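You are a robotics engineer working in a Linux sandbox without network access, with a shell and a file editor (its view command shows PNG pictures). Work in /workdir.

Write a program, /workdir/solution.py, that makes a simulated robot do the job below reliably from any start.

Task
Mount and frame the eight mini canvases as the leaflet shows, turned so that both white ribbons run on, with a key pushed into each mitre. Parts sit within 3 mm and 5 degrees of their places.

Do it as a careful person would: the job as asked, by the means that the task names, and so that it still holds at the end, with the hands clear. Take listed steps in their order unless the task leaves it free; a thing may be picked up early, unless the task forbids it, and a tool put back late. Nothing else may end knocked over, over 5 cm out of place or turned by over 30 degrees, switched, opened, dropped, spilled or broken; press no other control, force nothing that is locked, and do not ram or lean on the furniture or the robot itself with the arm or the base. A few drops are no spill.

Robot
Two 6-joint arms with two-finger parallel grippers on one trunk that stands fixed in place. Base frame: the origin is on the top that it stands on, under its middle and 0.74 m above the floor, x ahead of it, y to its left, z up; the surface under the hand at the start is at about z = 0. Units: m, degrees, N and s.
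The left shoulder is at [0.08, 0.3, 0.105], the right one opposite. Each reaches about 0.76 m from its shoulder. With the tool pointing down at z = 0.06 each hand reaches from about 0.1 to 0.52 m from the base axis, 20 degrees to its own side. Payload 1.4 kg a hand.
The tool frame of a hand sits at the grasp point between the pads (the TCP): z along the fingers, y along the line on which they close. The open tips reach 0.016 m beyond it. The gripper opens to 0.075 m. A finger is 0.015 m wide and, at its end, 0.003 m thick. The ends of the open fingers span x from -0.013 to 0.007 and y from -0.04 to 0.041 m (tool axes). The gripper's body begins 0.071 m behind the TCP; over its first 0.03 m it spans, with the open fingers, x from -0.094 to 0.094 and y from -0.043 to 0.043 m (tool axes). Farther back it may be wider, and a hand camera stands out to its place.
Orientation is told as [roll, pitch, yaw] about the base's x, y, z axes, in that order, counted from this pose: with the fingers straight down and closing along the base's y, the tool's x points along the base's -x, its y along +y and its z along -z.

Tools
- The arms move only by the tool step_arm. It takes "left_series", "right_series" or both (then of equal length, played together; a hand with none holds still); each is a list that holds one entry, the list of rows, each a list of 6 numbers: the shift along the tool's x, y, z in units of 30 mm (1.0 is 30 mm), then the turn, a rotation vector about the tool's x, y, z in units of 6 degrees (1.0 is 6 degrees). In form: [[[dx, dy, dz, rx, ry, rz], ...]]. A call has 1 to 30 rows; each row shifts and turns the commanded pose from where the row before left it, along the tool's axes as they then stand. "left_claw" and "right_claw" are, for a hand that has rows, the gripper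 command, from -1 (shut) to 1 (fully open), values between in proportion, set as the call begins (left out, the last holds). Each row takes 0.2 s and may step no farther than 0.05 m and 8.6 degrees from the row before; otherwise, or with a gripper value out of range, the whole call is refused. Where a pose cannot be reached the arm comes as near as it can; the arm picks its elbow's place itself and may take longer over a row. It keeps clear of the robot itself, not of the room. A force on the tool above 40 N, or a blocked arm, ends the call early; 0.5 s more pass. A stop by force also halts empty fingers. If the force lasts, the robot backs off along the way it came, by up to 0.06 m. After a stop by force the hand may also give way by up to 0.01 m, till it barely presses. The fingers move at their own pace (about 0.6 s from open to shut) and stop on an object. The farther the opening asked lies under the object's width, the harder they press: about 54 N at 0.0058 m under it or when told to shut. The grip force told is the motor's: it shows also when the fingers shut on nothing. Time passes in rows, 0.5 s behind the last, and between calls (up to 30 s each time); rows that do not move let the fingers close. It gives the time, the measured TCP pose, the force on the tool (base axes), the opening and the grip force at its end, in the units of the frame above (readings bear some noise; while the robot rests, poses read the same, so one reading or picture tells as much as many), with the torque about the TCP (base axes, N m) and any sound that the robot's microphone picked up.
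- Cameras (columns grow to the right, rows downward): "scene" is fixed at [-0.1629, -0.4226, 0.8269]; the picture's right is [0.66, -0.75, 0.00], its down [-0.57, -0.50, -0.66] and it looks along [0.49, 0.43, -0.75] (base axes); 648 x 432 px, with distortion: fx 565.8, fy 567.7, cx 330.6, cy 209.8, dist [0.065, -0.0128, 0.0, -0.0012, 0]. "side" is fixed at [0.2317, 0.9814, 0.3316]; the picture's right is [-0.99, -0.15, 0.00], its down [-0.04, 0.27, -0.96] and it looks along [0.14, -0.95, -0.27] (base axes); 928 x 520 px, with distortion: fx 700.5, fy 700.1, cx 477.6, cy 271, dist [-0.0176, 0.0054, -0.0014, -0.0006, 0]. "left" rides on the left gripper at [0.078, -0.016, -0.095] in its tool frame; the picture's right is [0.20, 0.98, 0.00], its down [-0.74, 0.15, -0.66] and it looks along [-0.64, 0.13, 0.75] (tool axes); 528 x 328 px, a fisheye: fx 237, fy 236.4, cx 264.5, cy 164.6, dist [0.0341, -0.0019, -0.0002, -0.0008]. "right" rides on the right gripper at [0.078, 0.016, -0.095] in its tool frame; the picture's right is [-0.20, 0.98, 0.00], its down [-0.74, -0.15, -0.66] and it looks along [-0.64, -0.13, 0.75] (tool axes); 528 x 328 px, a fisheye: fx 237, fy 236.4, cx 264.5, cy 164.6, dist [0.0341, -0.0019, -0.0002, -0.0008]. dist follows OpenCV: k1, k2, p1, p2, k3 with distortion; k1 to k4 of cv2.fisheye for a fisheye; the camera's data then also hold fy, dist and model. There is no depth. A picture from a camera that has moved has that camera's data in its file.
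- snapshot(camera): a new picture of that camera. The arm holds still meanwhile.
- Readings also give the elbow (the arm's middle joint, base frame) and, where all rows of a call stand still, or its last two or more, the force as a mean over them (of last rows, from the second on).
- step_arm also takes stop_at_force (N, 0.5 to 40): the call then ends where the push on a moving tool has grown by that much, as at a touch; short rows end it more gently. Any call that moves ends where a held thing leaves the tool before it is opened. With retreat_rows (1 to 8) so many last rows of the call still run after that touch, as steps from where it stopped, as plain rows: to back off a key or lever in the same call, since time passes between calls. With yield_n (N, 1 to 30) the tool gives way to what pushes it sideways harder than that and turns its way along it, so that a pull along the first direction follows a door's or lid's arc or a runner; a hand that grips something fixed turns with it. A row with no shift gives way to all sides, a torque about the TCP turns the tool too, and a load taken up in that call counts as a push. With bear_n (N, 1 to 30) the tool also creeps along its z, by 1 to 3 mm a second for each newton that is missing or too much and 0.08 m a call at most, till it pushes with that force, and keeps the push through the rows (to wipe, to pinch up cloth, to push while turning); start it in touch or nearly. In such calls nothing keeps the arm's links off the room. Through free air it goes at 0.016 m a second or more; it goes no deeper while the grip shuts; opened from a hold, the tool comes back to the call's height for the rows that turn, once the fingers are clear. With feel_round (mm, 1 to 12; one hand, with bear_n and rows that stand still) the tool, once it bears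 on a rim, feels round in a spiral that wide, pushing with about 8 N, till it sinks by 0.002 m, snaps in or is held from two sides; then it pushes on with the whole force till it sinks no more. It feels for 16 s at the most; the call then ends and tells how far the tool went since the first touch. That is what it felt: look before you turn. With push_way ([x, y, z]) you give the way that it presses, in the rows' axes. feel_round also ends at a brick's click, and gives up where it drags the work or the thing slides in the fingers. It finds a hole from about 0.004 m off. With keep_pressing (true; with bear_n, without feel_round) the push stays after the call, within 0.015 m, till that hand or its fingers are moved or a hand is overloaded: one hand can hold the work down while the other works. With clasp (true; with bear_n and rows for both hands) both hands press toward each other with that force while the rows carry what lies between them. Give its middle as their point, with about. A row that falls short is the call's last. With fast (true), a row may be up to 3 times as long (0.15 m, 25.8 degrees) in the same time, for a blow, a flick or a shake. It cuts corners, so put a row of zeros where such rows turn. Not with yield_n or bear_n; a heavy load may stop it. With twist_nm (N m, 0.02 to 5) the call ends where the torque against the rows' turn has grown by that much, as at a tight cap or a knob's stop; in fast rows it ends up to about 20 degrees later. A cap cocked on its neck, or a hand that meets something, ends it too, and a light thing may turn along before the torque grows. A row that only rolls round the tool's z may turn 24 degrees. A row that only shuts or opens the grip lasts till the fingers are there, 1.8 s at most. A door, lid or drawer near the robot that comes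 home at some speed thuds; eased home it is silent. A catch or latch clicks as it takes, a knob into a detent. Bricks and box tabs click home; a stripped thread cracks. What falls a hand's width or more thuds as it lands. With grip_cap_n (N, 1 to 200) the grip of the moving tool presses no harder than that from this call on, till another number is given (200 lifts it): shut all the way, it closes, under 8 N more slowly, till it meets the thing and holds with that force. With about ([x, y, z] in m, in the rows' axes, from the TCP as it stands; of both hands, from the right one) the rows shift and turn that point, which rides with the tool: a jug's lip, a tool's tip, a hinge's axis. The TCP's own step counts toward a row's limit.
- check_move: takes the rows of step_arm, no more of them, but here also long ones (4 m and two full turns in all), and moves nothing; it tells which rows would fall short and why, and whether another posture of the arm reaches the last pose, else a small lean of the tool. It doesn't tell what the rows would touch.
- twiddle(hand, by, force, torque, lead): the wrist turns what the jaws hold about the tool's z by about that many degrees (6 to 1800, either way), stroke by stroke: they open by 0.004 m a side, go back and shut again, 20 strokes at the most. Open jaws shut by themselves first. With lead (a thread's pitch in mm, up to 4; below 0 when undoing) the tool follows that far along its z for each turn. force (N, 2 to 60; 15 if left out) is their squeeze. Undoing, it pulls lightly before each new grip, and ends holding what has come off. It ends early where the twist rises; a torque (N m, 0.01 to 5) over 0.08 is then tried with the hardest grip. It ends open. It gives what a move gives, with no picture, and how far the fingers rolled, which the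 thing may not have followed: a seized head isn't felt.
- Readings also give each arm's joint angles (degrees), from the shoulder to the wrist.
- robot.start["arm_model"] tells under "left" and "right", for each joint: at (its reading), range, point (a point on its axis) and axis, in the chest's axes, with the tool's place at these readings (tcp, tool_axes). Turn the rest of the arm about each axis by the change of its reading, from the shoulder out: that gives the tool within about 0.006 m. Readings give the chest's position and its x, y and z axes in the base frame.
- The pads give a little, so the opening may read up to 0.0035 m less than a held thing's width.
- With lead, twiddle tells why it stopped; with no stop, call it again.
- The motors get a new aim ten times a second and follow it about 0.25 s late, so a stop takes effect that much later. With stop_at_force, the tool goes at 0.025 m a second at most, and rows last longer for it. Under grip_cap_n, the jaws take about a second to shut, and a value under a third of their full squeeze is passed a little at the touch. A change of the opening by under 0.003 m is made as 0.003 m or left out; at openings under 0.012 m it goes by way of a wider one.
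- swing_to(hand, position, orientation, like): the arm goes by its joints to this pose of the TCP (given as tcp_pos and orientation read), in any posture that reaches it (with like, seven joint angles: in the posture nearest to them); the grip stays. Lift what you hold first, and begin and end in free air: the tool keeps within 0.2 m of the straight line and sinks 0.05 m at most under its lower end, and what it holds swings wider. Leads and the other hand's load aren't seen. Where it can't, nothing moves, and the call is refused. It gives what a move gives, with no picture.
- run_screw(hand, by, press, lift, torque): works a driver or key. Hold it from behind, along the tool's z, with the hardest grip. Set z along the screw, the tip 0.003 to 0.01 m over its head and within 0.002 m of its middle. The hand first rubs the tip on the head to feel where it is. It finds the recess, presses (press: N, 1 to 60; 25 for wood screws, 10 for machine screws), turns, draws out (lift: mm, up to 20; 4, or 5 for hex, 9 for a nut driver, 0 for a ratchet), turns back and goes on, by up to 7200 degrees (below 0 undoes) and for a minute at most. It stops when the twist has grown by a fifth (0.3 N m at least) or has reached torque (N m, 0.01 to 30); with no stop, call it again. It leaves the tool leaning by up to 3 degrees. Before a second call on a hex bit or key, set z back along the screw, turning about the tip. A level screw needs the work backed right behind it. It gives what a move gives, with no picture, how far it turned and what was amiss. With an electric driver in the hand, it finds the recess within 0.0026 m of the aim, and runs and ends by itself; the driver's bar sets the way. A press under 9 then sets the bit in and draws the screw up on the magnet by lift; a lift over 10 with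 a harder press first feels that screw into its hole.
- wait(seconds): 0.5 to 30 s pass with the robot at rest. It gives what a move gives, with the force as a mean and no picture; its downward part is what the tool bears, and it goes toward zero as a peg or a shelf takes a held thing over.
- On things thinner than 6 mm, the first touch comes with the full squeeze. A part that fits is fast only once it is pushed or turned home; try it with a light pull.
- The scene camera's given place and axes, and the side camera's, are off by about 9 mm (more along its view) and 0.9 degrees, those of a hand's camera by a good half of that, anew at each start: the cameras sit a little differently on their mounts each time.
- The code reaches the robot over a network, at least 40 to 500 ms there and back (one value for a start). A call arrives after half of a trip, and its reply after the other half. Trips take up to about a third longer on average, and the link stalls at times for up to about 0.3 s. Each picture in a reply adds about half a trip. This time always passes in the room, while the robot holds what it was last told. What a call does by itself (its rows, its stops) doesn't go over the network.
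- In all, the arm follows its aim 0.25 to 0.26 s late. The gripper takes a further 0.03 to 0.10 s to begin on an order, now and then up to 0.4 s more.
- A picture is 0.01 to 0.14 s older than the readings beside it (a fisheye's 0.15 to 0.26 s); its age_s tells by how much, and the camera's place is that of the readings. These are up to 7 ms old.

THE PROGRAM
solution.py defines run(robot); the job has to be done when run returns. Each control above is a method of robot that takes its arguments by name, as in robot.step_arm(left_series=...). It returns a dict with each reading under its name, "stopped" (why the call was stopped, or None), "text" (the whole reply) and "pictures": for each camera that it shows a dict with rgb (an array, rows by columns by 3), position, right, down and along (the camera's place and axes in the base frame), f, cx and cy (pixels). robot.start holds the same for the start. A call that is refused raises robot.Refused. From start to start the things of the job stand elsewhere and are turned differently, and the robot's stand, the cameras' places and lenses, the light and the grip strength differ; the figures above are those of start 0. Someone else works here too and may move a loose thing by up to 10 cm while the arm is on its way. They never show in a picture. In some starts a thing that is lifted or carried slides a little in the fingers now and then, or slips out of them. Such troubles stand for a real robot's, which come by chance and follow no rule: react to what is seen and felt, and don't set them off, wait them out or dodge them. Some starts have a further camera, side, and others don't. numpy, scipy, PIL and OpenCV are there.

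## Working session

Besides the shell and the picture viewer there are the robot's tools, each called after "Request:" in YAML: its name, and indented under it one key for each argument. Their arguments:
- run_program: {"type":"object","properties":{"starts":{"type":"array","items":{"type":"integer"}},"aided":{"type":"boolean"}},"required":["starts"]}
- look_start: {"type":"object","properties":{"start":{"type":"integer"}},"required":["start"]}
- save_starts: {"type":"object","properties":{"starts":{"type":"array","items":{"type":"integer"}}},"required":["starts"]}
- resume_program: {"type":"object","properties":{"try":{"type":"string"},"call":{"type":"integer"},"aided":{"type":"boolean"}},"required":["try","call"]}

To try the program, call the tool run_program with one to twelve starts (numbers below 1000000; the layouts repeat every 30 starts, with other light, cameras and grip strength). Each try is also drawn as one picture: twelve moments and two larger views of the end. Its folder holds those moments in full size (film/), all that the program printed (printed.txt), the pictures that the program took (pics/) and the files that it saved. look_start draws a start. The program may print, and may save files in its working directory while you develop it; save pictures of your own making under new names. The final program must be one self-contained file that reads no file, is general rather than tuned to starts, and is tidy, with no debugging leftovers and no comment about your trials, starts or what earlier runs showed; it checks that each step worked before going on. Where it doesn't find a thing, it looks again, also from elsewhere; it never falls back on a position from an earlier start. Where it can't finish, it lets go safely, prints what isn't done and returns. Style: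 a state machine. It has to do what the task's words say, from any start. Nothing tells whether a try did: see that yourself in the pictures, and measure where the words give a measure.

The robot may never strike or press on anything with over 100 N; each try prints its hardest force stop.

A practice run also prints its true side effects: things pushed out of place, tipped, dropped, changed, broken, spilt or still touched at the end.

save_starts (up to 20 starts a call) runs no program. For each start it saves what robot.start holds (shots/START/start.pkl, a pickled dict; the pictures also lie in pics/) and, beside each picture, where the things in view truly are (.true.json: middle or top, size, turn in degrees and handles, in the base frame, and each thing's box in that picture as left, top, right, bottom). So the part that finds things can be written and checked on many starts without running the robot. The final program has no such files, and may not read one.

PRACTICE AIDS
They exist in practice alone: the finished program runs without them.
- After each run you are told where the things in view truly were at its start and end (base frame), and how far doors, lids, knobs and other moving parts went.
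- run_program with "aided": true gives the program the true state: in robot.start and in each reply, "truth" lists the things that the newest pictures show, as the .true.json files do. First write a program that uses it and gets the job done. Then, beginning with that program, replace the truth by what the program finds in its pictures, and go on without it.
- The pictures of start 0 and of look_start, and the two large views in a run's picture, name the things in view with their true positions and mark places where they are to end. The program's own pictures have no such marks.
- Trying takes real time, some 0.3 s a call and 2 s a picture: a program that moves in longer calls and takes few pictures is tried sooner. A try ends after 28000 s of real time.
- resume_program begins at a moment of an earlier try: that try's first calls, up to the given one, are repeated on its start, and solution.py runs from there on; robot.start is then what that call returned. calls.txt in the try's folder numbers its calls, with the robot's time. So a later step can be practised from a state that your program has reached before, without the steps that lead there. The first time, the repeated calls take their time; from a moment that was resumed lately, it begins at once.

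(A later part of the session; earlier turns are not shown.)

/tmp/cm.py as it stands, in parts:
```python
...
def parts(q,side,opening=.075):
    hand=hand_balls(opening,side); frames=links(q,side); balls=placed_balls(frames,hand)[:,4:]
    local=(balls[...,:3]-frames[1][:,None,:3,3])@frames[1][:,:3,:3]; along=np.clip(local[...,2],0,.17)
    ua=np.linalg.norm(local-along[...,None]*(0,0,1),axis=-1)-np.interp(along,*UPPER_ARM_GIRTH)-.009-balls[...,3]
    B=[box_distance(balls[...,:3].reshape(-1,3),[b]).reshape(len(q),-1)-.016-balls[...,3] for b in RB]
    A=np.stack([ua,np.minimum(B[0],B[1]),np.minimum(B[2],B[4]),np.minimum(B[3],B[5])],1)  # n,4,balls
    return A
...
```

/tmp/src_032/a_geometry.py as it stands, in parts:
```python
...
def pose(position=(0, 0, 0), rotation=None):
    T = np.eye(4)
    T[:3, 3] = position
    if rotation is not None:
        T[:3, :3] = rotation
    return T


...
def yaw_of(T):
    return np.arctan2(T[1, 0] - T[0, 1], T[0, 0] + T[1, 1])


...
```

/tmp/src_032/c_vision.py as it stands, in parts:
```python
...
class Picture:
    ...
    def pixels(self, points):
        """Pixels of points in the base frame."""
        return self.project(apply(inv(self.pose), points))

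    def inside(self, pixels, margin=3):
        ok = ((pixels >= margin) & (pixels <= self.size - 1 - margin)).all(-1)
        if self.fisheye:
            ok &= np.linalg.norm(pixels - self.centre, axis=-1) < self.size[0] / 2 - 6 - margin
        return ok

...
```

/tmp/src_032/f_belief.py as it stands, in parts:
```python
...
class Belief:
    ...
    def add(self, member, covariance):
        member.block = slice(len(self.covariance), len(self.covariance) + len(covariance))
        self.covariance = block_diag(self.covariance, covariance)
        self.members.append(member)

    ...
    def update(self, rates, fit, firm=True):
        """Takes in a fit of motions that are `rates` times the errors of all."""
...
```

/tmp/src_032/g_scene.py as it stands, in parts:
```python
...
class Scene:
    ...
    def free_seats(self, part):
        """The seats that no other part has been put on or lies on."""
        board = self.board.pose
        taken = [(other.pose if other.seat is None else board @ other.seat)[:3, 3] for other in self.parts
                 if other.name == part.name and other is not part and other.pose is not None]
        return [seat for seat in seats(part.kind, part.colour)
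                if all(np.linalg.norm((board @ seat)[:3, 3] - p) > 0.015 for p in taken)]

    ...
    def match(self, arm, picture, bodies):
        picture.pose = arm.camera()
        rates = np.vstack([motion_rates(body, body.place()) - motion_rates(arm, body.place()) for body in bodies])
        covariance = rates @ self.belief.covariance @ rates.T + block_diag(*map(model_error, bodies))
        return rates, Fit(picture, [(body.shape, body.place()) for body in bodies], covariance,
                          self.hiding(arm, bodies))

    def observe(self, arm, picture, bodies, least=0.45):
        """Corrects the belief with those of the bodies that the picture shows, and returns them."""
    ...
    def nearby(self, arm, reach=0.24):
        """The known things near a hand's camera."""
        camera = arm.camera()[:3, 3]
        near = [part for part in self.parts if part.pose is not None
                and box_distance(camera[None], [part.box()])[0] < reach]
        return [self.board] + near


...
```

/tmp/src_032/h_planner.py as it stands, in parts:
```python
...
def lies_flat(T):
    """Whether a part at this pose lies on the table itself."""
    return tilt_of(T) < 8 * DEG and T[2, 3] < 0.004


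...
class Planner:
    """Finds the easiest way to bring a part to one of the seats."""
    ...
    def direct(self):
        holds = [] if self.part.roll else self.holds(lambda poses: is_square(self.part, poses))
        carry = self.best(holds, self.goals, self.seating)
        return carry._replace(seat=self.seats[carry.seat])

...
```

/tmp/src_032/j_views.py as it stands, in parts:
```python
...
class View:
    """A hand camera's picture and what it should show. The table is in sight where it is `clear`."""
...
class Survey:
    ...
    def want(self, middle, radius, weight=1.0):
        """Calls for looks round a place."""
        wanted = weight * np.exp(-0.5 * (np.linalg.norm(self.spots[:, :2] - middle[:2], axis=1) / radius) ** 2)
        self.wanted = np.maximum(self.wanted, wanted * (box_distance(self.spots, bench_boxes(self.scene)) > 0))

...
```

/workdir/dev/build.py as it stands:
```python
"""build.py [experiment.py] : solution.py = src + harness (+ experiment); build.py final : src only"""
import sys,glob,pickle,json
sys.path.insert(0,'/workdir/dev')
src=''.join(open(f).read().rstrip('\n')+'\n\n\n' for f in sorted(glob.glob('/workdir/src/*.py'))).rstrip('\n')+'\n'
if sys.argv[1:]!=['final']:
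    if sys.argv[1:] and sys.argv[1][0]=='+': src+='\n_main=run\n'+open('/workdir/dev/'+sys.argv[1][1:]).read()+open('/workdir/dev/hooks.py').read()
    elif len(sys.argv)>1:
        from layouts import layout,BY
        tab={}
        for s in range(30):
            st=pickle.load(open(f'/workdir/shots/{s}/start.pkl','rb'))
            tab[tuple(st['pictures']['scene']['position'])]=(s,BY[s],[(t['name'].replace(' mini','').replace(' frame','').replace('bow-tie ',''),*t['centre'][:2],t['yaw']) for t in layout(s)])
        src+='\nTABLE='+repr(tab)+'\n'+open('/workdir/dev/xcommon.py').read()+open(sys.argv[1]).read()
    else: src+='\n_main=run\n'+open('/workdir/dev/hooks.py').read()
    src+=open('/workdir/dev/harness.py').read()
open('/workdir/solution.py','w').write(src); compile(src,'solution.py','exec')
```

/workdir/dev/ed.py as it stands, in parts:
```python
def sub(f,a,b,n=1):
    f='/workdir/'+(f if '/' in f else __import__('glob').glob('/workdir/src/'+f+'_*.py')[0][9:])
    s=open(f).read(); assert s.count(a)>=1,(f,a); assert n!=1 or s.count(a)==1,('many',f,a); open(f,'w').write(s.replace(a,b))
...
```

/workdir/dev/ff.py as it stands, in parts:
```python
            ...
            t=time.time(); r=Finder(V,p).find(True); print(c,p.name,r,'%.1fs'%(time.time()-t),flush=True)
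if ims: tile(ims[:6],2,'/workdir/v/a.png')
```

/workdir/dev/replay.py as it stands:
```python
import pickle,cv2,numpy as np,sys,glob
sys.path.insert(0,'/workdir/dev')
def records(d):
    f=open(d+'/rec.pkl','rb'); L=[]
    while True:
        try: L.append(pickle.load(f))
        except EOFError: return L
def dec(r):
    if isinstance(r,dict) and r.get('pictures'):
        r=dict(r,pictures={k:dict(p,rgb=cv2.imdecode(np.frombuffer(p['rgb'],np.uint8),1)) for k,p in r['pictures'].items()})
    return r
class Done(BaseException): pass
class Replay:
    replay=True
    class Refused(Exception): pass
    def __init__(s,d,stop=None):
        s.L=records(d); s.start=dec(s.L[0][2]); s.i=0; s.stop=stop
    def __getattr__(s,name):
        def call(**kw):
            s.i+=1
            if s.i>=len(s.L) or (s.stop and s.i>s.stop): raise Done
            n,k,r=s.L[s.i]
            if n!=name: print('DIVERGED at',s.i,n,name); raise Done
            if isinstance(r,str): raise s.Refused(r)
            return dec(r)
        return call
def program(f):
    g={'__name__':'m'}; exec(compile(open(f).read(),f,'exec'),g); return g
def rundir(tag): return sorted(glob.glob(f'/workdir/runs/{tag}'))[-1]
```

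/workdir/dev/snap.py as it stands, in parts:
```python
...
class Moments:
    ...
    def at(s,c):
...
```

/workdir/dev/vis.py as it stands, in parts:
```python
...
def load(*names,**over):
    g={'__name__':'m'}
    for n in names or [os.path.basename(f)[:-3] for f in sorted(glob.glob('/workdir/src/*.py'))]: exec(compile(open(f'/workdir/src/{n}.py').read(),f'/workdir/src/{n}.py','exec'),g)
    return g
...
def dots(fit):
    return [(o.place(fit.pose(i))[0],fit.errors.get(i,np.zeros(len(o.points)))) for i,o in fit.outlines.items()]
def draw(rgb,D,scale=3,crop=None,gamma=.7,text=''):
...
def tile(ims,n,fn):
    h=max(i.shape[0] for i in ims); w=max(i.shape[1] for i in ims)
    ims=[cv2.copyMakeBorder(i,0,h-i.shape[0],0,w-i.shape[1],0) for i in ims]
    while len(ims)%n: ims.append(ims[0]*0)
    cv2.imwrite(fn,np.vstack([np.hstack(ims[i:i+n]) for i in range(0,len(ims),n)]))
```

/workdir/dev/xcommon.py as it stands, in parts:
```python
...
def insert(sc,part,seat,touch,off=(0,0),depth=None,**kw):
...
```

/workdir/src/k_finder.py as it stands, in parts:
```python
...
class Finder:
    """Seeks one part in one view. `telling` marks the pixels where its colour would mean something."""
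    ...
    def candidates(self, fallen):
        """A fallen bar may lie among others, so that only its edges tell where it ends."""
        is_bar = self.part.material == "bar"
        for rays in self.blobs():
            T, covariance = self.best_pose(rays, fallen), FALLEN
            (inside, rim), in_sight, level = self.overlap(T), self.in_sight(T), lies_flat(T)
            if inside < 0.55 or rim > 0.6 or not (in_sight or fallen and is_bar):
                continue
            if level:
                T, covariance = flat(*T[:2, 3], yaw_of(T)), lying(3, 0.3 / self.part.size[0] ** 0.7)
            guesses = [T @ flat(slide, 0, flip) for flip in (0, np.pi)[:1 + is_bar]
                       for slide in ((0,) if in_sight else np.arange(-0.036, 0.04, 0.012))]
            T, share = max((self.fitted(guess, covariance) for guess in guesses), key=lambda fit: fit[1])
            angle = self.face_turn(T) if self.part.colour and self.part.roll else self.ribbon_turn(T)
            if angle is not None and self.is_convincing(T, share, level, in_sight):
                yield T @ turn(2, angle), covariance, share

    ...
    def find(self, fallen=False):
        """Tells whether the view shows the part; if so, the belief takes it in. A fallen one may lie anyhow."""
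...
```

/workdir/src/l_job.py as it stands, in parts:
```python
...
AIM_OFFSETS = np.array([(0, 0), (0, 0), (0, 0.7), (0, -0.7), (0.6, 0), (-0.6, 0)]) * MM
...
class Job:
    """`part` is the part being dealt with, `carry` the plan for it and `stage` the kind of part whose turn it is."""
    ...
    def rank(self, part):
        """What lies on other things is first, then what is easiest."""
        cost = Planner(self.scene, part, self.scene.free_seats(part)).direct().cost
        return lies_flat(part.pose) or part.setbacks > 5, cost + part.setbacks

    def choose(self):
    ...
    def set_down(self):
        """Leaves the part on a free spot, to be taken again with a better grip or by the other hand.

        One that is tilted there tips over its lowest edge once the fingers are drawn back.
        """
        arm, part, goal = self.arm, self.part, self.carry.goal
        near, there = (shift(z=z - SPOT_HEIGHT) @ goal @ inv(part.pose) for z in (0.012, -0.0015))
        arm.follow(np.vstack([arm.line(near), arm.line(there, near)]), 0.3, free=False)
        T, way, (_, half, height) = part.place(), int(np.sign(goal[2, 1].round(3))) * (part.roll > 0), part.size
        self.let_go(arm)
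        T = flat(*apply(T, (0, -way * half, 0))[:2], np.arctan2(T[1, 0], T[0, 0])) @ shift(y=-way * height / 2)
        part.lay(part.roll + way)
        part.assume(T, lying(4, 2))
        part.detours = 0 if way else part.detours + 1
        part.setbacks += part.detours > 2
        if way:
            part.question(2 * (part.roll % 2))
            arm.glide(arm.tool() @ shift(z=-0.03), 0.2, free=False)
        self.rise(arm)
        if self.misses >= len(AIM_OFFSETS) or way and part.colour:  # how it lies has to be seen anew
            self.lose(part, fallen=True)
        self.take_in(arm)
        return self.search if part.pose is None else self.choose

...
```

```bash
cd /workdir/dev; export OMP_NUM_THREADS=1 OPENBLAS_NUM_THREADS=1; cat > /tmp/t1.py <<'EOF'
import sys; sys.path.insert(0,'/workdir/dev')
from snap import *
from vis import *
import time
g=load(); globals().update(g)
M=Moments(g,'033_start243')
ims=[]
for c in sorted(M.S):
    if c<238: continue
    sc,arm,pic,part,st=M.at(c)
    p=sc.parts[1]
    if p.pose is not None or 'take_in' not in st['stack']: continue
    u=pic.pixels(np.array([[.651,.491,.01]]))
    vis=pic.inside(u)[0] and np.linalg.norm(pic.pose[:3,3]-(.651,.491,0))<.5
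    sc.observe(arm,pic,sc.nearby(arm,.3))
    v=View(sc,arm,pic); t=time.time(); ok=Finder(v,p).find(True)
    if vis or ok: print(c,vis,ok,p.roll,None if not ok else (p.pose[:3,3].round(3),round(np.degrees(yaw_of(p.pose)))),'%.1fs'%(time.time()-t),flush=True)
    if vis:
        x0,y0=max(0,int(u[0,0]-60)),max(0,int(u[0,1]-50))
        ims.append(draw(pic.rgb,dots(sc.match(arm,pic,[p])[1]) if ok else [],3,(x0,y0,x0+120,y0+100),text=str(c)))
tile(ims[:20],5,'/workdir/v/a.png')
EOF
timeout 560 python /tmp/t1.py
```

```text
240 True True 2 (array([ 0.658,  0.489, -0.   ]), -119) 0.2s
249 True True 2 (array([ 0.658,  0.489, -0.001]), -119) 0.2s
251 True False 2 None 0.2s
273 True True 2 (array([ 0.658,  0.489, -0.   ]), -119) 0.2s
275 True False 2 None 0.1s
295 True True 2 (array([ 0.659,  0.489, -0.   ]), -28) 0.2s
311 True True 2 (array([ 0.659,  0.489, -0.   ]), 151) 0.2s
315 True False 2 None 0.1s
363 True False 2 None 0.2s
388 True False 2 None 0.0s
390 True False 2 None 0.0s
422 True True 2 (array([ 0.659,  0.489, -0.   ]), -119) 0.3s
426 True False 2 None 0.1s
444 True False 2 None 0.0s
475 True False 2 None 0.1s
485 True False 2 None 0.1s
504 True False 2 None 0.1s
557 True False 2 None 0.1s
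563 True True 2 (array([ 0.659,  0.489, -0.   ]), -119) 0.4s
571 True True 2 (array([ 0.658,  0.489, -0.   ]), -119) 0.2s
587 True False 2 None 0.1s
589 True True 2 (array([ 0.659,  0.488, -0.   ]), 61) 0.3s
598 True False 2 None 0.3s
606 True False 2 None 0.2s
620 True False 2 None 0.2s
622 True True 2 (array([ 0.658,  0.489, -0.   ]), -29) 0.3s
648 True False 2 None 0.0s
656 True False 2 None 0.0s
673 True True 2 (array([ 0.658,  0.489, -0.   ]), -118) 0.3s
687 True False 2 None 0.0s
698 True True 2 (array([ 0.658,  0.489, -0.   ]), -118) 0.2s
```

View /workdir/v/a.png

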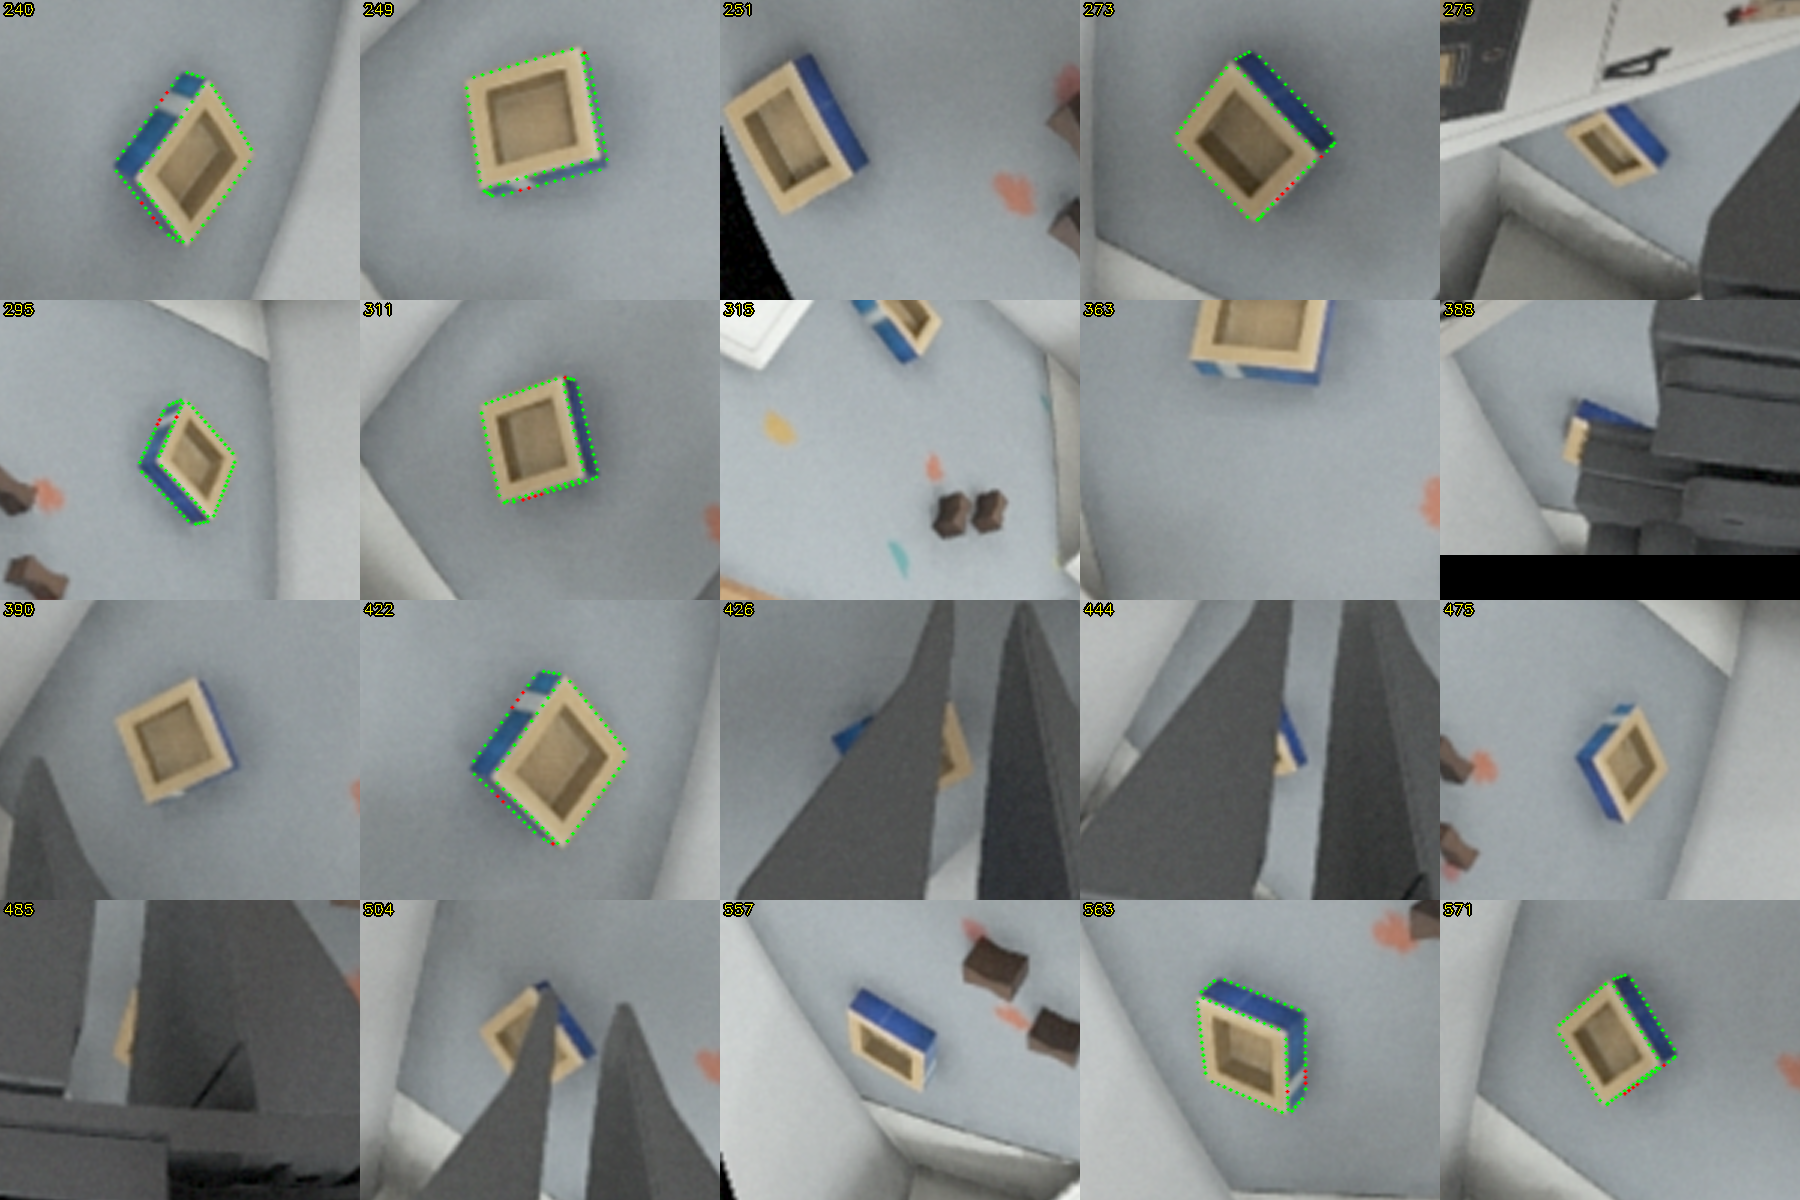

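```bash
cd /workdir/dev; cat > /tmp/ex.py <<'EOF'
def prepare(j):
    p=j.scene.parts[1]; j.dropped.add(p); j.survey.want(np.array([.62,.45]),.08)
Job.inspect=lambda j: None
EOF
python resume.py 033_start243 238 search /tmp/ex.py
```

```text
/workdir/runs/033_start243 ['take_in', 'search'] 332121
```

Request:
resume_program:
  try: "033_start243"
  call: 238

```text
start 243: the program ran to its end; ended at 945 s after 291 calls; force stops 0; side effects: none; picture: runs/034_start243/film.png
truly, at the start (base frame, m): long frame bar middle [0.465, 0.175, 0.01], turned -90.0 degrees; long frame bar middle [0.509, 0.161, 0.01], turned 90.0 degrees; short frame bar middle [0.341, 0.38, 0.01], turned -3.0 degrees; short frame bar middle [0.154, 0.185, 0.01], turned -95.0 degrees; bow-tie key middle [0.576, 0.416, 0.009], turned -74.0 degrees; bow-tie key middle [0.415, -0.129, 0.009], turned -9.0 degrees; bow-tie key middle [0.527, 0.445, 0.009], turned -17.0 degrees; bow-tie key middle [0.454, -0.199, 0.009], turned 96.0 degrees; purple mini canvas middle [0.345, -0.076, 0.008], turned 117.0 degrees; blue mini canvas middle [0.653, 0.403, 0.008], turned -133.0 degrees; teal mini canvas middle [0.488, -0.084, 0.008], turned 173.0 degrees; green mini canvas middle [0.131, 0.441, 0.008], turned -59.0 degrees; pink mini canvas middle [0.366, 0.453, 0.008], turned 114.0 degrees; red mini canvas middle [0.114, 0.021, 0.008], turned -106.0 degrees; orange mini canvas middle [0.263, 0.451, 0.008], turned -111.0 degrees; yellow mini canvas middle [0.34, -0.186, 0.008], turned 168.0 degrees
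truly, at the end (base frame, m): long frame bar middle [0.465, 0.175, 0.01], turned -90.0 degrees; long frame bar middle [0.509, 0.161, 0.01], turned 90.0 degrees; short frame bar middle [0.341, 0.38, 0.01], turned -3.0 degrees; short frame bar middle [0.154, 0.185, 0.01], turned -95.0 degrees; bow-tie key middle [0.547, 0.406, 0.009], turned 162.0 degrees; bow-tie key middle [0.415, -0.129, 0.009], turned -9.0 degrees; bow-tie key middle [0.527, 0.445, 0.009], turned -17.0 degrees; bow-tie key middle [0.454, -0.199, 0.009], turned 96.0 degrees; purple mini canvas middle [0.353, 0.272, 0.03], turned -90.0 degrees; blue mini canvas middle [0.353, 0.207, 0.03], turned -90.0 degrees; teal mini canvas middle [0.352, 0.143, 0.03], turned -90.0 degrees; green mini canvas middle [0.352, 0.077, 0.03], turned -90.0 degrees; pink mini canvas middle [0.289, 0.272, 0.03], turned -90.0 degrees; red mini canvas middle [0.288, 0.208, 0.03], turned -90.0 degrees; orange mini canvas middle [0.287, 0.142, 0.03], turned -90.0 degrees; yellow mini canvas middle [0.288, 0.077, 0.03], turned -90.0 degrees
Not done: long bar, long bar, short bar, short bar, key, key, key, key
```

```bash
cd /workdir; cut -c1-190 runs/034_start243/out.txt | grep -v "search -> search" | head -120
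```

```text
[2 402s]    LOST key False
[2 402s]    found blue canvas (0.659 0.489 -0.000 y-119 t0) fallen roll 2
[13 425s]    found key (0.554 0.404 0.000 y162 t0) 
[13 425s] choose -> approach blue canvas (0.659 0.489 -0.000 y-119 t0) left cost 11.00 pitch 48 STAGE (0.233 -0.055 0.028 y89 t83) sb0 roll2 
[18 441s] approach -> descend [ -3.94  -2.42 -51.08  -0.35  -0.03  -0.07] 
[24 447s] descend -> grip [ 0.84  1.21  0.10 -0.05 -0.04  0.14] 
[25 449s] grip -> lift 0.049 
[27 451s] lift -> bring  
[30 461s] bring -> set_down blue canvas (0.235 -0.055 0.067 y88 t83) left cost 9.49 pitch 48 STAGE (0.233 -0.055 0.028 y89 t83) sb0 roll2 
[34 471s]    LOST blue canvas True
[35 471s] set_down -> search  
[39 477s]    found blue canvas (0.228 -0.082 -0.000 y88 t0) fallen roll 1
[39 477s] choose -> approach purple canvas (0.071 -0.185 -0.000 y119 t0) left cost 3.79 pitch 43 STAGE (0.369 0.463 0.003 y-83 t0) sb0 
[42 489s] approach -> descend [  3.55   0.01 -52.08  -0.71   0.25  -0.93] 
[46 493s] descend -> grip [ 0.53  0.45 -0.31 -0.24  0.05 -0.08] 
[47 495s] grip -> lift 0.0499 
[49 497s] lift -> bring  
[51 505s] bring -> bring purple canvas (0.369 0.461 0.050 y-75 t11) left cost 3.93 pitch 51 STAGE (0.369 0.463 0.009 y-82 t11) sb0 
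[53 508s] bring -> aim purple canvas (0.359 0.273 0.061 y-90 t0) left cost 0.09 pitch 51 seat (0.359 0.272 0.022 y-90 t0) sb0 
[58 514s] aim -> ease_in [-0.87  1.69  9.14  0.34  0.29  0.32] m0 n0 [-4.   0.8  4.6] 
[60 516s]    push [0.  0.  0.1] [-0.39  6.45  9.69  1.82  0.15  0.51] [-2.5  1.   6.3]
[60 516s] ease_in -> withdraw [-0.39  6.45  9.69  1.82  0.15  0.51] m0 n0 [-2.5  1.   6.3] 
[61 518s] withdraw -> aim  
[70 528s] aim -> ease_in [-0.93  1.39  9.19  0.07  0.41  0.18] m1 n2 [-3.3  1.   4.3] 
[72 530s]    push [0.  0.  0.2] [-0.38  7.70  9.80  2.11  0.12  0.43] [-2.5  0.4  5.8]
[72 530s] ease_in -> withdraw [-0.38  7.70  9.80  2.11  0.12  0.43] m1 n0 [-2.5  0.4  5.8] 
[73 532s] withdraw -> aim  
[82 541s] aim -> ease_in [-0.49  1.78  9.11 -0.21  0.30  0.15] m2 n2 [-3.7  1.5  4.2] 
[84 543s]    push [0.  0.  0.1] [-0.45  7.16  9.87  2.12 -0.00  0.48] [-1.1  0.1  6. ]
[84 543s] ease_in -> withdraw [-0.45  7.16  9.87  2.12 -0.00  0.48] m2 n0 [-1.1  0.1  6. ] 
[86 547s] withdraw -> bring  
[88 548s] bring -> aim purple canvas (0.360 0.271 0.063 y-91 t0) left cost 0.08 pitch 51 seat (0.360 0.272 0.022 y-90 t0) sb1 
[93 554s] aim -> ease_in [-0.71 -0.05  9.32  0.16 -0.02  0.08] m3 n0 [-3.6  0.6  4.2] 
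[95 556s]    push [0.  0.  0.3] [-0.28  7.04  9.83  1.81 -0.11  0.38] [-0.1  1.4  4.5]
[95 556s] ease_in -> withdraw [-0.28  7.04  9.83  1.81 -0.11  0.38] m3 n0 [-0.1  1.4  4.5] 
[96 558s] withdraw -> aim  
[107 569s] aim -> ease_in [-0.44  1.13  9.26  0.12  0.29  0.34] m4 n3 [-3.7  0.   3.6] 
[109 571s]    push [0.  0.  0.3] [-0.36  6.60  9.78  2.03  0.15  0.36] [-2.7  0.1  4.5]
[109 571s] ease_in -> withdraw [-0.36  6.60  9.78  2.03  0.15  0.36] m4 n0 [-2.7  0.1  4.5] 
[110 573s] withdraw -> aim  
[113 577s]    MOVED purple canvas held [  -9.00   -1.36   35.53  104.96 -100.11  -44.93]
[133 597s] aim -> ease_in [-1.35  2.73 10.28  5.54 -0.23  0.28] m5 n9 [-6.5  0.4  5.2] 
[135 600s]    push [0.  0.  1.3] [-1.06  5.60 10.74  1.90  0.47  0.32] [-3.1  0.4  0.9]
[135 600s] ease_in -> withdraw [-1.06  5.60 10.74  1.90  0.47  0.32] m5 n0 [-3.1  0.4  0.9] 
[137 603s] withdraw -> bring  
[139 608s]    MOVED purple canvas held [ -0.38  -1.55  30.35 100.13 -95.34 -50.37]
[139 608s] bring -> bring purple canvas (0.360 0.461 0.044 y-83 t7) left cost 0.91 pitch 45 STAGE (0.369 0.463 0.003 y-83 t0) sb2 
[141 614s] bring -> set_down purple canvas (0.199 0.452 0.046 y-10 t11) left cost 4.02 pitch 51 STAGE (0.200 0.452 0.008 y-10 t11) sb2 
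[144 621s]    LOST purple canvas True
[145 621s]    found purple canvas (0.203 0.468 -0.000 y-10 t0) fallen roll 0
[145 621s] set_down -> choose  
[145 621s] choose -> approach purple canvas (0.203 0.468 -0.000 y-10 t0) left cost 0.08 pitch 0 seat (0.360 0.272 0.022 y-91 t0) sb2 
[148 625s] approach -> descend [ -1.58   0.09 -51.58  -0.11  -0.71  -0.53] 
[150 627s] descend -> grip [ 0.08 -0.07 -0.55  0.24 -0.36 -0.22] 
[151 629s] grip -> lift 0.0491 
[153 631s] lift -> bring  
[155 635s] bring -> aim purple canvas (0.360 0.269 0.064 y-90 t0) left cost 0.01 pitch 0 seat (0.360 0.272 0.022 y-91 t0) sb2 
[164 644s] aim -> ease_in [ 0.15 -0.44  6.15 -0.36  0.53 -0.03] m0 n2 [-1.2 -0.5  1.3] 
[164 644s] ease_in -> press [ 0.15 -0.44  6.15 -0.36  0.53 -0.03] m0 n0 [-1.2 -0.5  1.3] 
[166 646s]    push [ 0.  0. -3.] [ 0.11 -0.23  0.35 -0.00  0.44 -0.18] [1.1 0.6 6.1]
[166 646s] press -> release [ 0.11 -0.23  0.35 -0.00  0.44 -0.18] m0 n0 [1.1 0.6 6.1] 
[169 650s] release -> choose [ 0.12 -0.34  0.21  0.09  0.45 -0.17] m0 n0 [ 0.7  0.5 -2.5] 
[169 650s] choose -> approach blue canvas (0.228 -0.082 -0.000 y88 t0) right cost 9.42 pitch 5 STAGE (0.231 -0.051 0.007 y-153 t27) sb0 roll1 (8s)
[173 666s]    LOST blue canvas False
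[173 666s] approach -> search  
[175 669s]    found blue canvas (0.268 -0.070 -0.000 y-174 t0) fallen roll 2
[175 669s] choose -> approach blue canvas (0.268 -0.070 -0.000 y-174 t0) left cost 10.83 pitch 36 STAGE (0.219 -0.112 0.028 y79 t83) sb1 roll2 (10s)
[179 688s] approach -> descend [  1.17   1.83 -52.05  -0.72   0.21  -0.24] 
[181 691s] descend -> grip [ 1.29 -0.15 -0.60  0.12 -0.03 -0.09] 
[182 693s] grip -> lift 0.0488 
[184 695s] lift -> bring  
[187 703s] bring -> set_down blue canvas (0.221 -0.109 0.066 y79 t83) left cost 10.18 pitch 35 STAGE (0.219 -0.112 0.028 y79 t83) sb1 roll2 
[191 712s]    LOST blue canvas True
[192 712s] set_down -> search  
[211 771s] choose -> search  
[238 844s]    found blue canvas (0.209 -0.111 0.000 y80 t0) fallen roll 1
[238 844s] choose -> approach blue canvas (0.209 -0.111 0.000 y80 t0) right cost 9.51 pitch 15 STAGE (0.231 -0.051 0.007 y-153 t27) sb4 roll1 (11s)
[241 862s] approach -> descend [  0.46  -0.17 -49.33   0.25   0.07  -1.01] 
[243 865s] descend -> grip [-1.56 -0.47 -1.03 -0.55 -0.34  0.63] 
[244 866s] grip -> lift 0.0493 
[246 869s] lift -> bring  
[248 874s] bring -> set_down blue canvas (0.231 -0.053 0.046 y-154 t27) right cost 9.37 pitch 14 STAGE (0.231 -0.051 0.007 y-153 t27) sb4 roll1 
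[252 882s]    LOST blue canvas True
[253 882s]    found blue canvas (0.244 -0.075 0.000 y27 t0) fallen roll 0
[253 882s] set_down -> choose  
[253 882s] choose -> approach blue canvas (0.244 -0.075 0.000 y27 t0) left cost 0.05 pitch 0 seat (0.359 0.207 0.022 y-90 t0) sb4 
[258 897s] approach -> descend [ -1.34  -1.22 -49.76  -0.08  -0.16   0.33] 
[260 899s] descend -> grip [-1.27 -0.86 -0.87 -0.05 -0.14  0.09] 
[261 901s] grip -> lift 0.0491 
[263 903s] lift -> bring  
[266 916s]    MOVED blue canvas held [  0.40   0.05  24.57 179.90   0.35   2.15]
[266 916s] bring -> bring blue canvas (0.360 0.205 0.058 y-91 t1) left cost 0.00 pitch 0 seat (0.359 0.207 0.022 y-90 t0) sb4 
[268 918s] bring -> aim blue canvas (0.361 0.208 0.061 y-90 t0) left cost 0.00 pitch 1 seat (0.359 0.207 0.022 y-90 t0) sb4 
[285 934s] aim -> ease_in [-0.32 -0.43  5.89 -0.70  0.24  0.06] m0 n6 [-1.  -0.2  0.5] 
[285 934s] ease_in -> press [-0.32 -0.43  5.89 -0.70  0.24  0.06] m0 n0 [-1.  -0.2  0.5] 
[287 936s]    push [ 0.  0. -3.] [-0.15 -0.14  0.28 -0.39  0.21  0.05] [2.  1.1 7.1]
[287 936s] press -> release [-0.15 -0.14  0.28 -0.39  0.21  0.05] m0 n0 [2.  1.1 7.1] 
[290 940s] release -> choose [ 0.06 -0.10  0.19 -0.35 -0.15  0.07] m0 n0 [-0.2  0.2 -2.1] 
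[290 940s] choose -> inspect  
[290 940s] inspect -> None pu0.3/0.4 bl0.2/0.4 te0.5/0.2 gr0.3/0.3 pi0.6/0.2 re0.5/0.2 or0.4/0.4 ye0.6/0.2 
```

```bash
cd /workdir/dev; export OMP_NUM_THREADS=1 OPENBLAS_NUM_THREADS=1; python snap.py 034_start243; cat > /tmp/t2.py <<'EOF'
import sys; sys.path.insert(0,'/workdir/dev')
from snap import *
from vis import *
import time
g=load(); globals().update(g)
M=Moments(g,'034_start243')
ims=[]
for c in sorted(M.S):
    if not (34<c<56 or 168<c<176 or 191<c<240): continue
    sc,arm,pic,part,st=M.at(c)
    p=sc.parts[1]; P=np.array([[.228,-.082,.025]] if c<180 else [[.209,-.111,.025]])
    u=pic.pixels(P)
    vis=pic.inside(u)[0] and np.linalg.norm(pic.pose[:3,3]-P)<.5
    ok=False
    if c>190 or c<40:
        p.pose=None
        sc.observe(arm,pic,sc.nearby(arm,.3))
        v=View(sc,arm,pic); t=time.time(); ok=Finder(v,p).find(True)
        print(c,vis,ok,p.roll,None if not ok else (p.pose[:3,3].round(3),round(np.degrees(yaw_of(p.pose)))),'%.1fs'%(time.time()-t),flush=True)
    if vis:
        x0,y0=max(0,int(u[0,0]-70)),max(0,int(u[0,1]-60))
        ims.append(draw(pic.rgb,dots(sc.match(arm,pic,[p])[1]) if ok else [],2.2,(x0,y0,x0+140,y0+120),text=str(c)))
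tile(ims[:24],6,'/workdir/v/a.png')
EOF
timeout 560 python /tmp/t2.py
```

```text
034_start243 115
35 True False 2 None 0.3s
37 True False 2 None 0.2s
39 True True 1 (array([ 0.228, -0.082, -0.   ]), 88) 0.4s
192 True False 2 None 0.3s
196 True False 2 None 0.3s
199 False False 2 None 0.1s
201 True False 2 None 0.3s
203 False False 2 None 0.0s
205 False False 2 None 0.1s
207 True False 2 None 0.3s
209 False False 2 None 0.0s
211 False False 2 None 0.0s
213 False False 2 None 0.0s
215 True False 2 None 0.3s
217 False False 2 None 0.1s
219 False False 2 None 0.1s
222 True False 2 None 0.1s
224 True False 2 None 0.3s
228 False False 2 None 0.1s
230 False False 2 None 0.1s
232 False False 2 None 0.1s
236 False False 2 None 0.0s
238 True True 1 (array([ 0.209, -0.111,  0.   ]), 80) 0.3s
```

View /workdir/v/a.png

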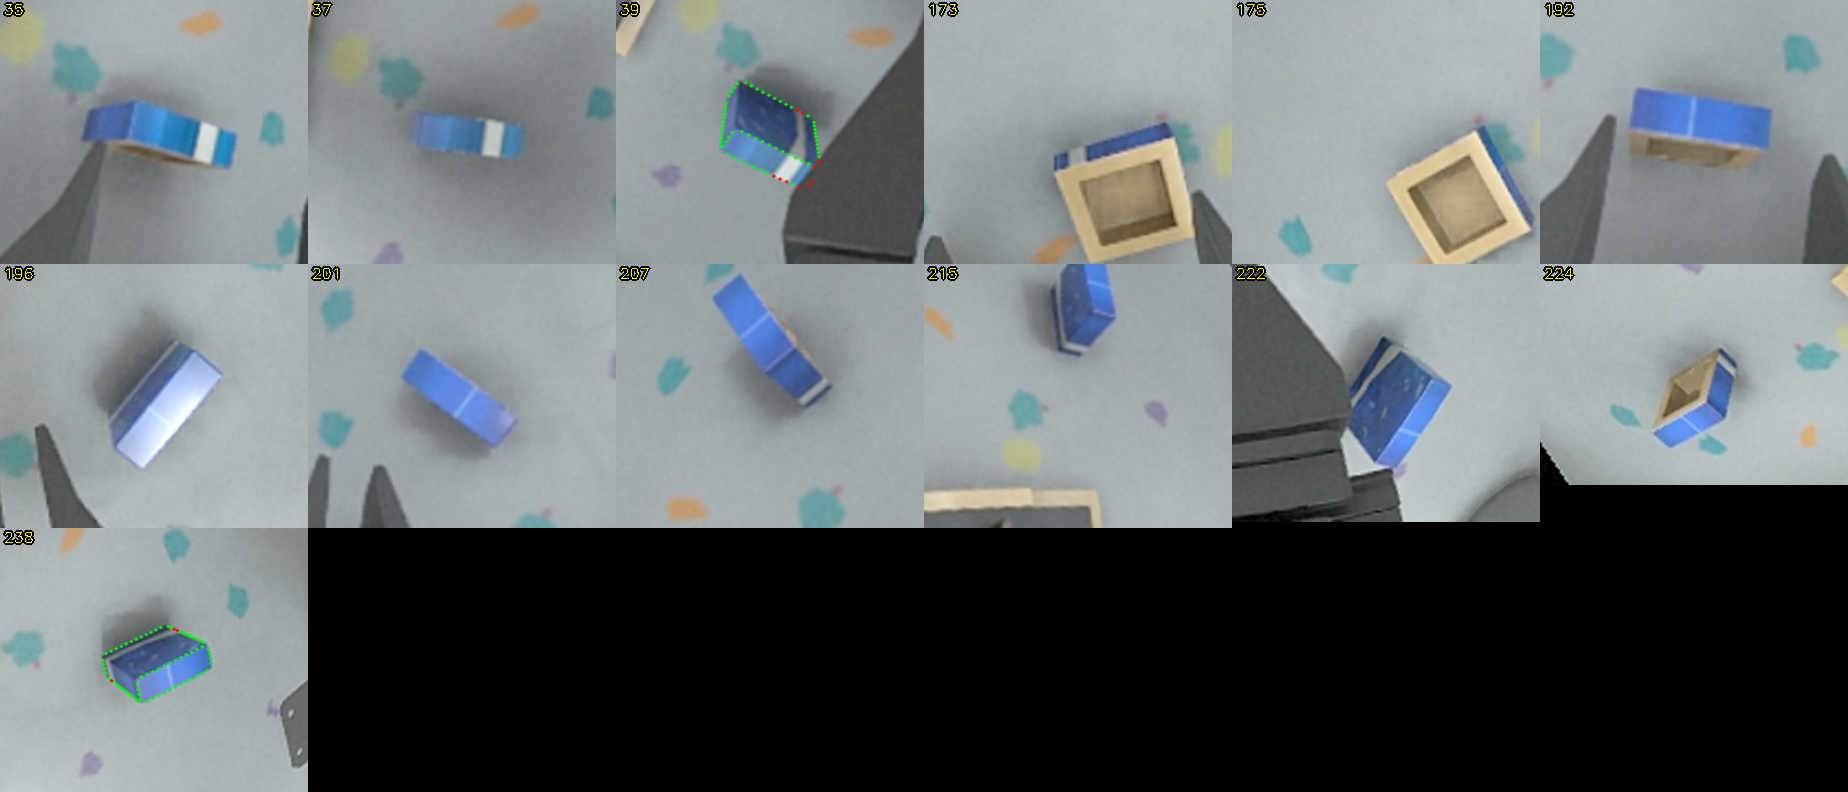

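```bash
cd /workdir/dev; export OMP_NUM_THREADS=1 OPENBLAS_NUM_THREADS=1; cat > /tmp/e2.py <<'EOF'
import sys; sys.path.insert(0,'/workdir/dev')
from ed import *
sub('l','''        if self.misses >= len(AIM_OFFSETS) or way and part.colour:  # how it lies has to be seen anew
''','''        if self.misses >= len(AIM_OFFSETS) or way and part.colour and not part.roll:  # its ribbon has to be seen anew
''')
sub('l','''        """What lies on other things is first, then what is easiest."""
        cost = Planner(self.scene, part, self.scene.free_seats(part)).direct().cost
        return lies_flat(part.pose) or part.setbacks > 5, cost + part.setbacks
''','''        """What lies on other things or might topple is first, then what is easiest."""
        cost = Planner(self.scene, part, self.scene.free_seats(part)).direct().cost
        return lies_flat(part.pose) and part.size[2] < 0.03 or part.setbacks > 5, cost + part.setbacks
''')
sub('k','''for flip in (0, np.pi)[:1 + is_bar]''','''for flip in (0, np.pi)[:1 + (is_bar or self.part.roll == 1)]''')
EOF
python /tmp/e2.py; timeout 560 python /tmp/t2.py | grep "True"; sed -n 200,375p ../src/c_vision.py
```

```text
35 True False 2 None 0.3s
37 True False 2 None 0.3s
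39 True True 1 (array([ 0.228, -0.082, -0.   ]), 88) 0.4s
192 True False 2 None 0.3s
196 True False 2 None 0.3s
201 True False 2 None 0.3s
207 True False 2 None 0.3s
215 True False 2 None 0.2s
222 True False 2 None 0.1s
224 True True 1 (array([ 0.208, -0.111,  0.   ]), 80) 0.3s
238 True True 1 (array([ 0.209, -0.111,  0.   ]), 80) 0.4s

def look_along(camera, rays, things):
    """Casts rays (camera's axes) at (shape, pose) things. Gives depths and expected colours."""
    depth = np.full(len(rays), np.inf)
    colours = np.tile(np.array(MATERIALS["table"][0], np.float32), (len(rays), 1))
    if not len(rays):
        return depth, colours
    rays = rays @ camera[:3, :3].T
    axis = unit(rays.mean(0))
    cone = np.arccos(np.clip((rays @ axis).min(), -1, 1))
    for shape, T in things:
        middles = apply(T, shape.bounds[:, :3]) - camera[:3, 3]
        ratio = shape.bounds[:, 3] / np.linalg.norm(middles, axis=1)
        spans, middles = np.where(ratio < 1, np.arcsin(np.minimum(ratio, 1)), np.pi), unit(middles)
        origin = (camera[:3, 3] - T[:3, 3]) @ T[:3, :3]
        for i in np.flatnonzero(np.arccos(np.clip(middles @ axis, -1, 1)) < cone + spans):
            index, solid = np.flatnonzero(rays @ middles[i] > np.cos(spans[i])), shape.solids[i]
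            if len(index):
                met, far, normals = solid.hit(origin, rays[index] @ T[:3, :3])
                nearer = far < depth[index[met]]
                index, up = index[met][nearer], np.clip(normals[nearer] @ T[2, :3], 0, 1)[:, None] ** 2
                depth[index] = far[nearer]
                colours[index] = up * solid.top + (1 - up) * solid.side
    return depth, colours


PROFILE = np.arange(-3.25, 3.3, 0.5)


class Outline:
    """The edges of a shape that should show in a picture, each with its step in colour."""

    def __init__(self, picture, shape, T, others):
        seen = inv(picture.pose) @ T
        points, tangents = apply(seen, shape.points), shape.tangents @ seen[:3, :3].T
        pixels = picture.project(points)
        along = picture.project(points + 1e-4 * tangents) - pixels
        things = [(shape, T)] + list(others)
        distance = np.linalg.norm(points, axis=1)
        length = np.linalg.norm(along, axis=1) / 1e-4 * distance
        keep = np.flatnonzero(picture.inside(pixels) & (length > 0.25 * picture.focal[0]) & (points[:, 2] > 0))
        depth, _ = look_along(picture.pose, unit(points[keep]), things)
        keep = keep[depth > distance[keep] - 0.6 * MM]
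        normals = unit(along[keep])[:, ::-1] * (1, -1)
        across = pixels[keep, None] + PROFILE[:, None] * normals[:, None]
        _, colours = look_along(picture.pose, picture.rays(across.reshape(-1, 2)), things)
        colours = colours.reshape(len(keep), len(PROFILE), 3)
        middle = len(PROFILE) // 2
        step = colours[:, middle] - colours[:, middle - 1]
        hue = unit(step + CHROMA * (step - step.mean(1, keepdims=True)))
        steps = np.einsum("npc,nc->np", np.diff(colours, axis=1), hue)
        fine = np.linspace(-2, 2, 41)
        blurred = steps @ np.exp(-0.5 * ((PROFILE[1:, None] - 0.25 - fine) / 1.15) ** 2)
        bias = fine[blurred.argmax(1)]
        good = (np.linalg.norm(step, axis=1) > 12) & (abs(bias) < 1.5) & (blurred.max(1) > 10)
        self.picture, self.index = picture, keep[good]
        self.points, self.landmarks = shape.points[self.index], np.isin(self.index, shape.landmarks)
        self.normals, self.hue, self.bias = normals[good], hue[good], bias[good]
        self.strength = blurred.max(1)[good]
        self.noise = 0.35 + 0.6 * abs(self.bias) + 6 / self.strength

    def place(self, T):
        """The edges' pixels with the shape at T, and their rates (6, edges, 2) under small motions."""
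        seen = inv(self.picture.pose) @ T
        moved = apply(seen, self.points) + 1e-5 * np.vstack([np.zeros(3), seen[:3, :3].T])[:, None]
        pixels = self.picture.project(moved)
        rates = (pixels[1:] - pixels[0]) / 1e-5
        turns = np.cross(self.points.T[:, :, None], rates, axis=0)
        return pixels[0], np.concatenate([rates, turns])

    def scores(self, pixels, blur):
        """How well the picture shows each edge at (trials, edges, 2) pixels, from about 0 to 1."""
        dx, dy = (self.picture.sample(pixels, g) for g in self.picture.slope(blur))
        weights = (self.hue / (0.6 * self.strength + 5)[:, None]).astype(np.float32)
        step = np.einsum("tnc,nc->tn", dx, weights * self.normals[:, :1].astype(np.float32))
        step += np.einsum("tnc,nc->tn", dy, weights * self.normals[:, 1:].astype(np.float32))
        return np.clip(step, -0.3, 1)

    def search(self, pixels, reach):
        """The offset of the best edge near each pixel, and whether there is one."""
        offsets = np.arange(-reach - 2, reach + 2.1, 0.5)
        across = pixels[:, None] + offsets[:, None] * self.normals[:, None]
        aside = self.normals[:, None, ::-1] * (1, -1)
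        colours = sum(self.picture.sample(across + s * aside) for s in (-1, 0, 1)) / 3
        values = np.einsum("npc,nc->np", colours, self.hue)
        rise = (values[:, 3:] + values[:, 2:-1] - values[:, 1:-2] - values[:, :-3]) * 1.3
        places = offsets[2:-3] + 0.25
        left, mid, right = rise[:, :-2], rise[:, 1:-1], rise[:, 2:]
        worth = np.minimum(mid / self.strength[:, None], 0.8)
        worth *= np.exp(-0.5 * ((places - self.bias[:, None]) / reach) ** 2)
        worth[(mid < left) | (mid < right)] = -1
        rows, best = np.arange(len(pixels)), worth.argmax(1)
        left, mid, right = left[rows, best], mid[rows, best], right[rows, best]
        fraction = np.clip((left - right) / np.minimum(left - 2 * mid + right, -1e-6), -1, 1)
        found = (worth[rows, best] > 0) & (mid > np.maximum(5, 0.2 * self.strength))
        before, after = (np.einsum("nc,nc->n", colours[rows, best + i], abs(self.hue)) + 1 for i in (0, 5))
        contrast = abs(after - before) / (after + before) * self.hue.sum(1) / abs(self.hue).sum(1)
        return places[best] + 0.25 * fraction - self.bias + GLARE * contrast, found


class Fit:
    """Brings shapes onto a picture's edges.

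    `bodies` are (shape, guessed pose) pairs and `covariance` is that of their small motions,
    each in its own axes. `others` only hide things. `motion` is the result, `shares` tell
    how much of each outline was found and `counts` how many edge points that is.
    """

    def __init__(self, picture, bodies, covariance, others=()):
        self.picture, self.bodies, self.others = picture, bodies, list(others)
        self.covariance = covariance
        self.motion = np.zeros(6 * len(bodies))
        self.information = np.zeros_like(covariance)
        self.shares, self.counts = np.zeros(len(bodies)), np.zeros(len(bodies), int)
        self.errors = {}
        self.trace()
        if self.outlines:
            self.seek()
            for reaches in ((4, 2.5), (1.5, 1.5)):
                self.trace()
                for reach in reaches:
                    self.refine(reach)

    def pose(self, i=0):
        return self.bodies[i][1] @ from_vector(self.motion[6 * i:6 * i + 6])

    def trace(self):
        placed = [(shape, self.pose(i)) for i, (shape, _) in enumerate(self.bodies)]
        outlines = {i: Outline(self.picture, *body, placed[:i] + placed[i + 1:] + self.others)
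                    for i, body in enumerate(placed)}
        self.outlines = {i: outline for i, outline in outlines.items() if len(outline.points) >= 5}

    def seek(self):
        """Where the guess may be many pixels off, tries random motions, from coarse to fine."""
        placed = {i: outline.place(self.pose(i)) for i, outline in self.outlines.items()}
        values, axes = np.linalg.eigh(self.covariance)
        root = axes * np.sqrt(np.maximum(values, 0))
        rates = {i: np.einsum("kj,knc->jnc", root[6 * i:6 * i + 6], placed[i][1]) for i in placed}
        width = np.sqrt(np.median(np.concatenate([(r ** 2).sum((0, 2)) for r in rates.values()])))
        total = sum(len(outline.points) for outline in self.outlines.values())
        chance, best, scale = np.random.default_rng(0), np.zeros((1, len(root))), 1.2
        while width * scale > 1.6:
            blur = min((1.5, 2.5, 4, 6), key=lambda b: abs(b - 0.4 * width * scale))
            n = int(np.clip(60 * width * scale, 200, 1200))
            trials = best[chance.integers(len(best), size=n)] + scale * chance.normal(size=(n, len(root)))
            trials[:len(best)] = best
            scores = sum(outline.scores(placed[i][0] + np.tensordot(trials, rates[i], 1), blur).sum(1)
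                         for i, outline in self.outlines.items()) / total
            best, scale = trials[np.argsort(-scores)[:5]], 0.42 * scale
        self.motion = root @ best[0]

    def refine(self, reach):
        edges = {}
        for i, outline in self.outlines.items():
            pixels, rates = outline.place(self.pose(i))
            offsets, found = outline.search(pixels, reach)
            slopes = np.einsum("knc,nc->nk", rates, outline.normals)
            edges[i] = offsets + slopes @ self.motion[6 * i:6 * i + 6], slopes, found
        for scale in (reach, reach / 1.5, reach / 2):
            self.information, pull = np.zeros_like(self.covariance), np.zeros_like(self.motion)
            for i, (targets, slopes, found) in edges.items():
                block = slice(6 * i, 6 * i + 6)
                misses = targets - slopes @ self.motion[block]
                weights = 0.5 * found / self.outlines[i].noise ** 2 / (1 + (misses / (0.7 * scale)) ** 2) ** 2
                self.information[block, block] = slopes.T @ (slopes * weights[:, None])
                pull[block] = slopes.T @ (weights * targets)
            identity = np.eye(len(pull))
            self.motion = np.linalg.solve(self.covariance @ self.information + identity, self.covariance @ pull)
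        self.shares[:], self.counts[:] = 0, 0
        for i, (targets, slopes, found) in edges.items():
            self.errors[i] = np.where(found, targets - slopes @ self.motion[6 * i:6 * i + 6], 9.0)
            matched, landmarks = abs(self.errors[i]) < 1.0, self.outlines[i].landmarks
            self.counts[i] = matched.sum()
            self.shares[i] = min(matched.mean(), 1.4 * matched[landmarks].mean() if landmarks.sum() > 5 else 1)
```

```bash
cd /workdir; python dev/build.py final; python dev/unused.py; awk 'length>120' solution.py; python dev/build.py; cp -r src /tmp/src_035
```

```text
unused ['_']
undefined set()
```

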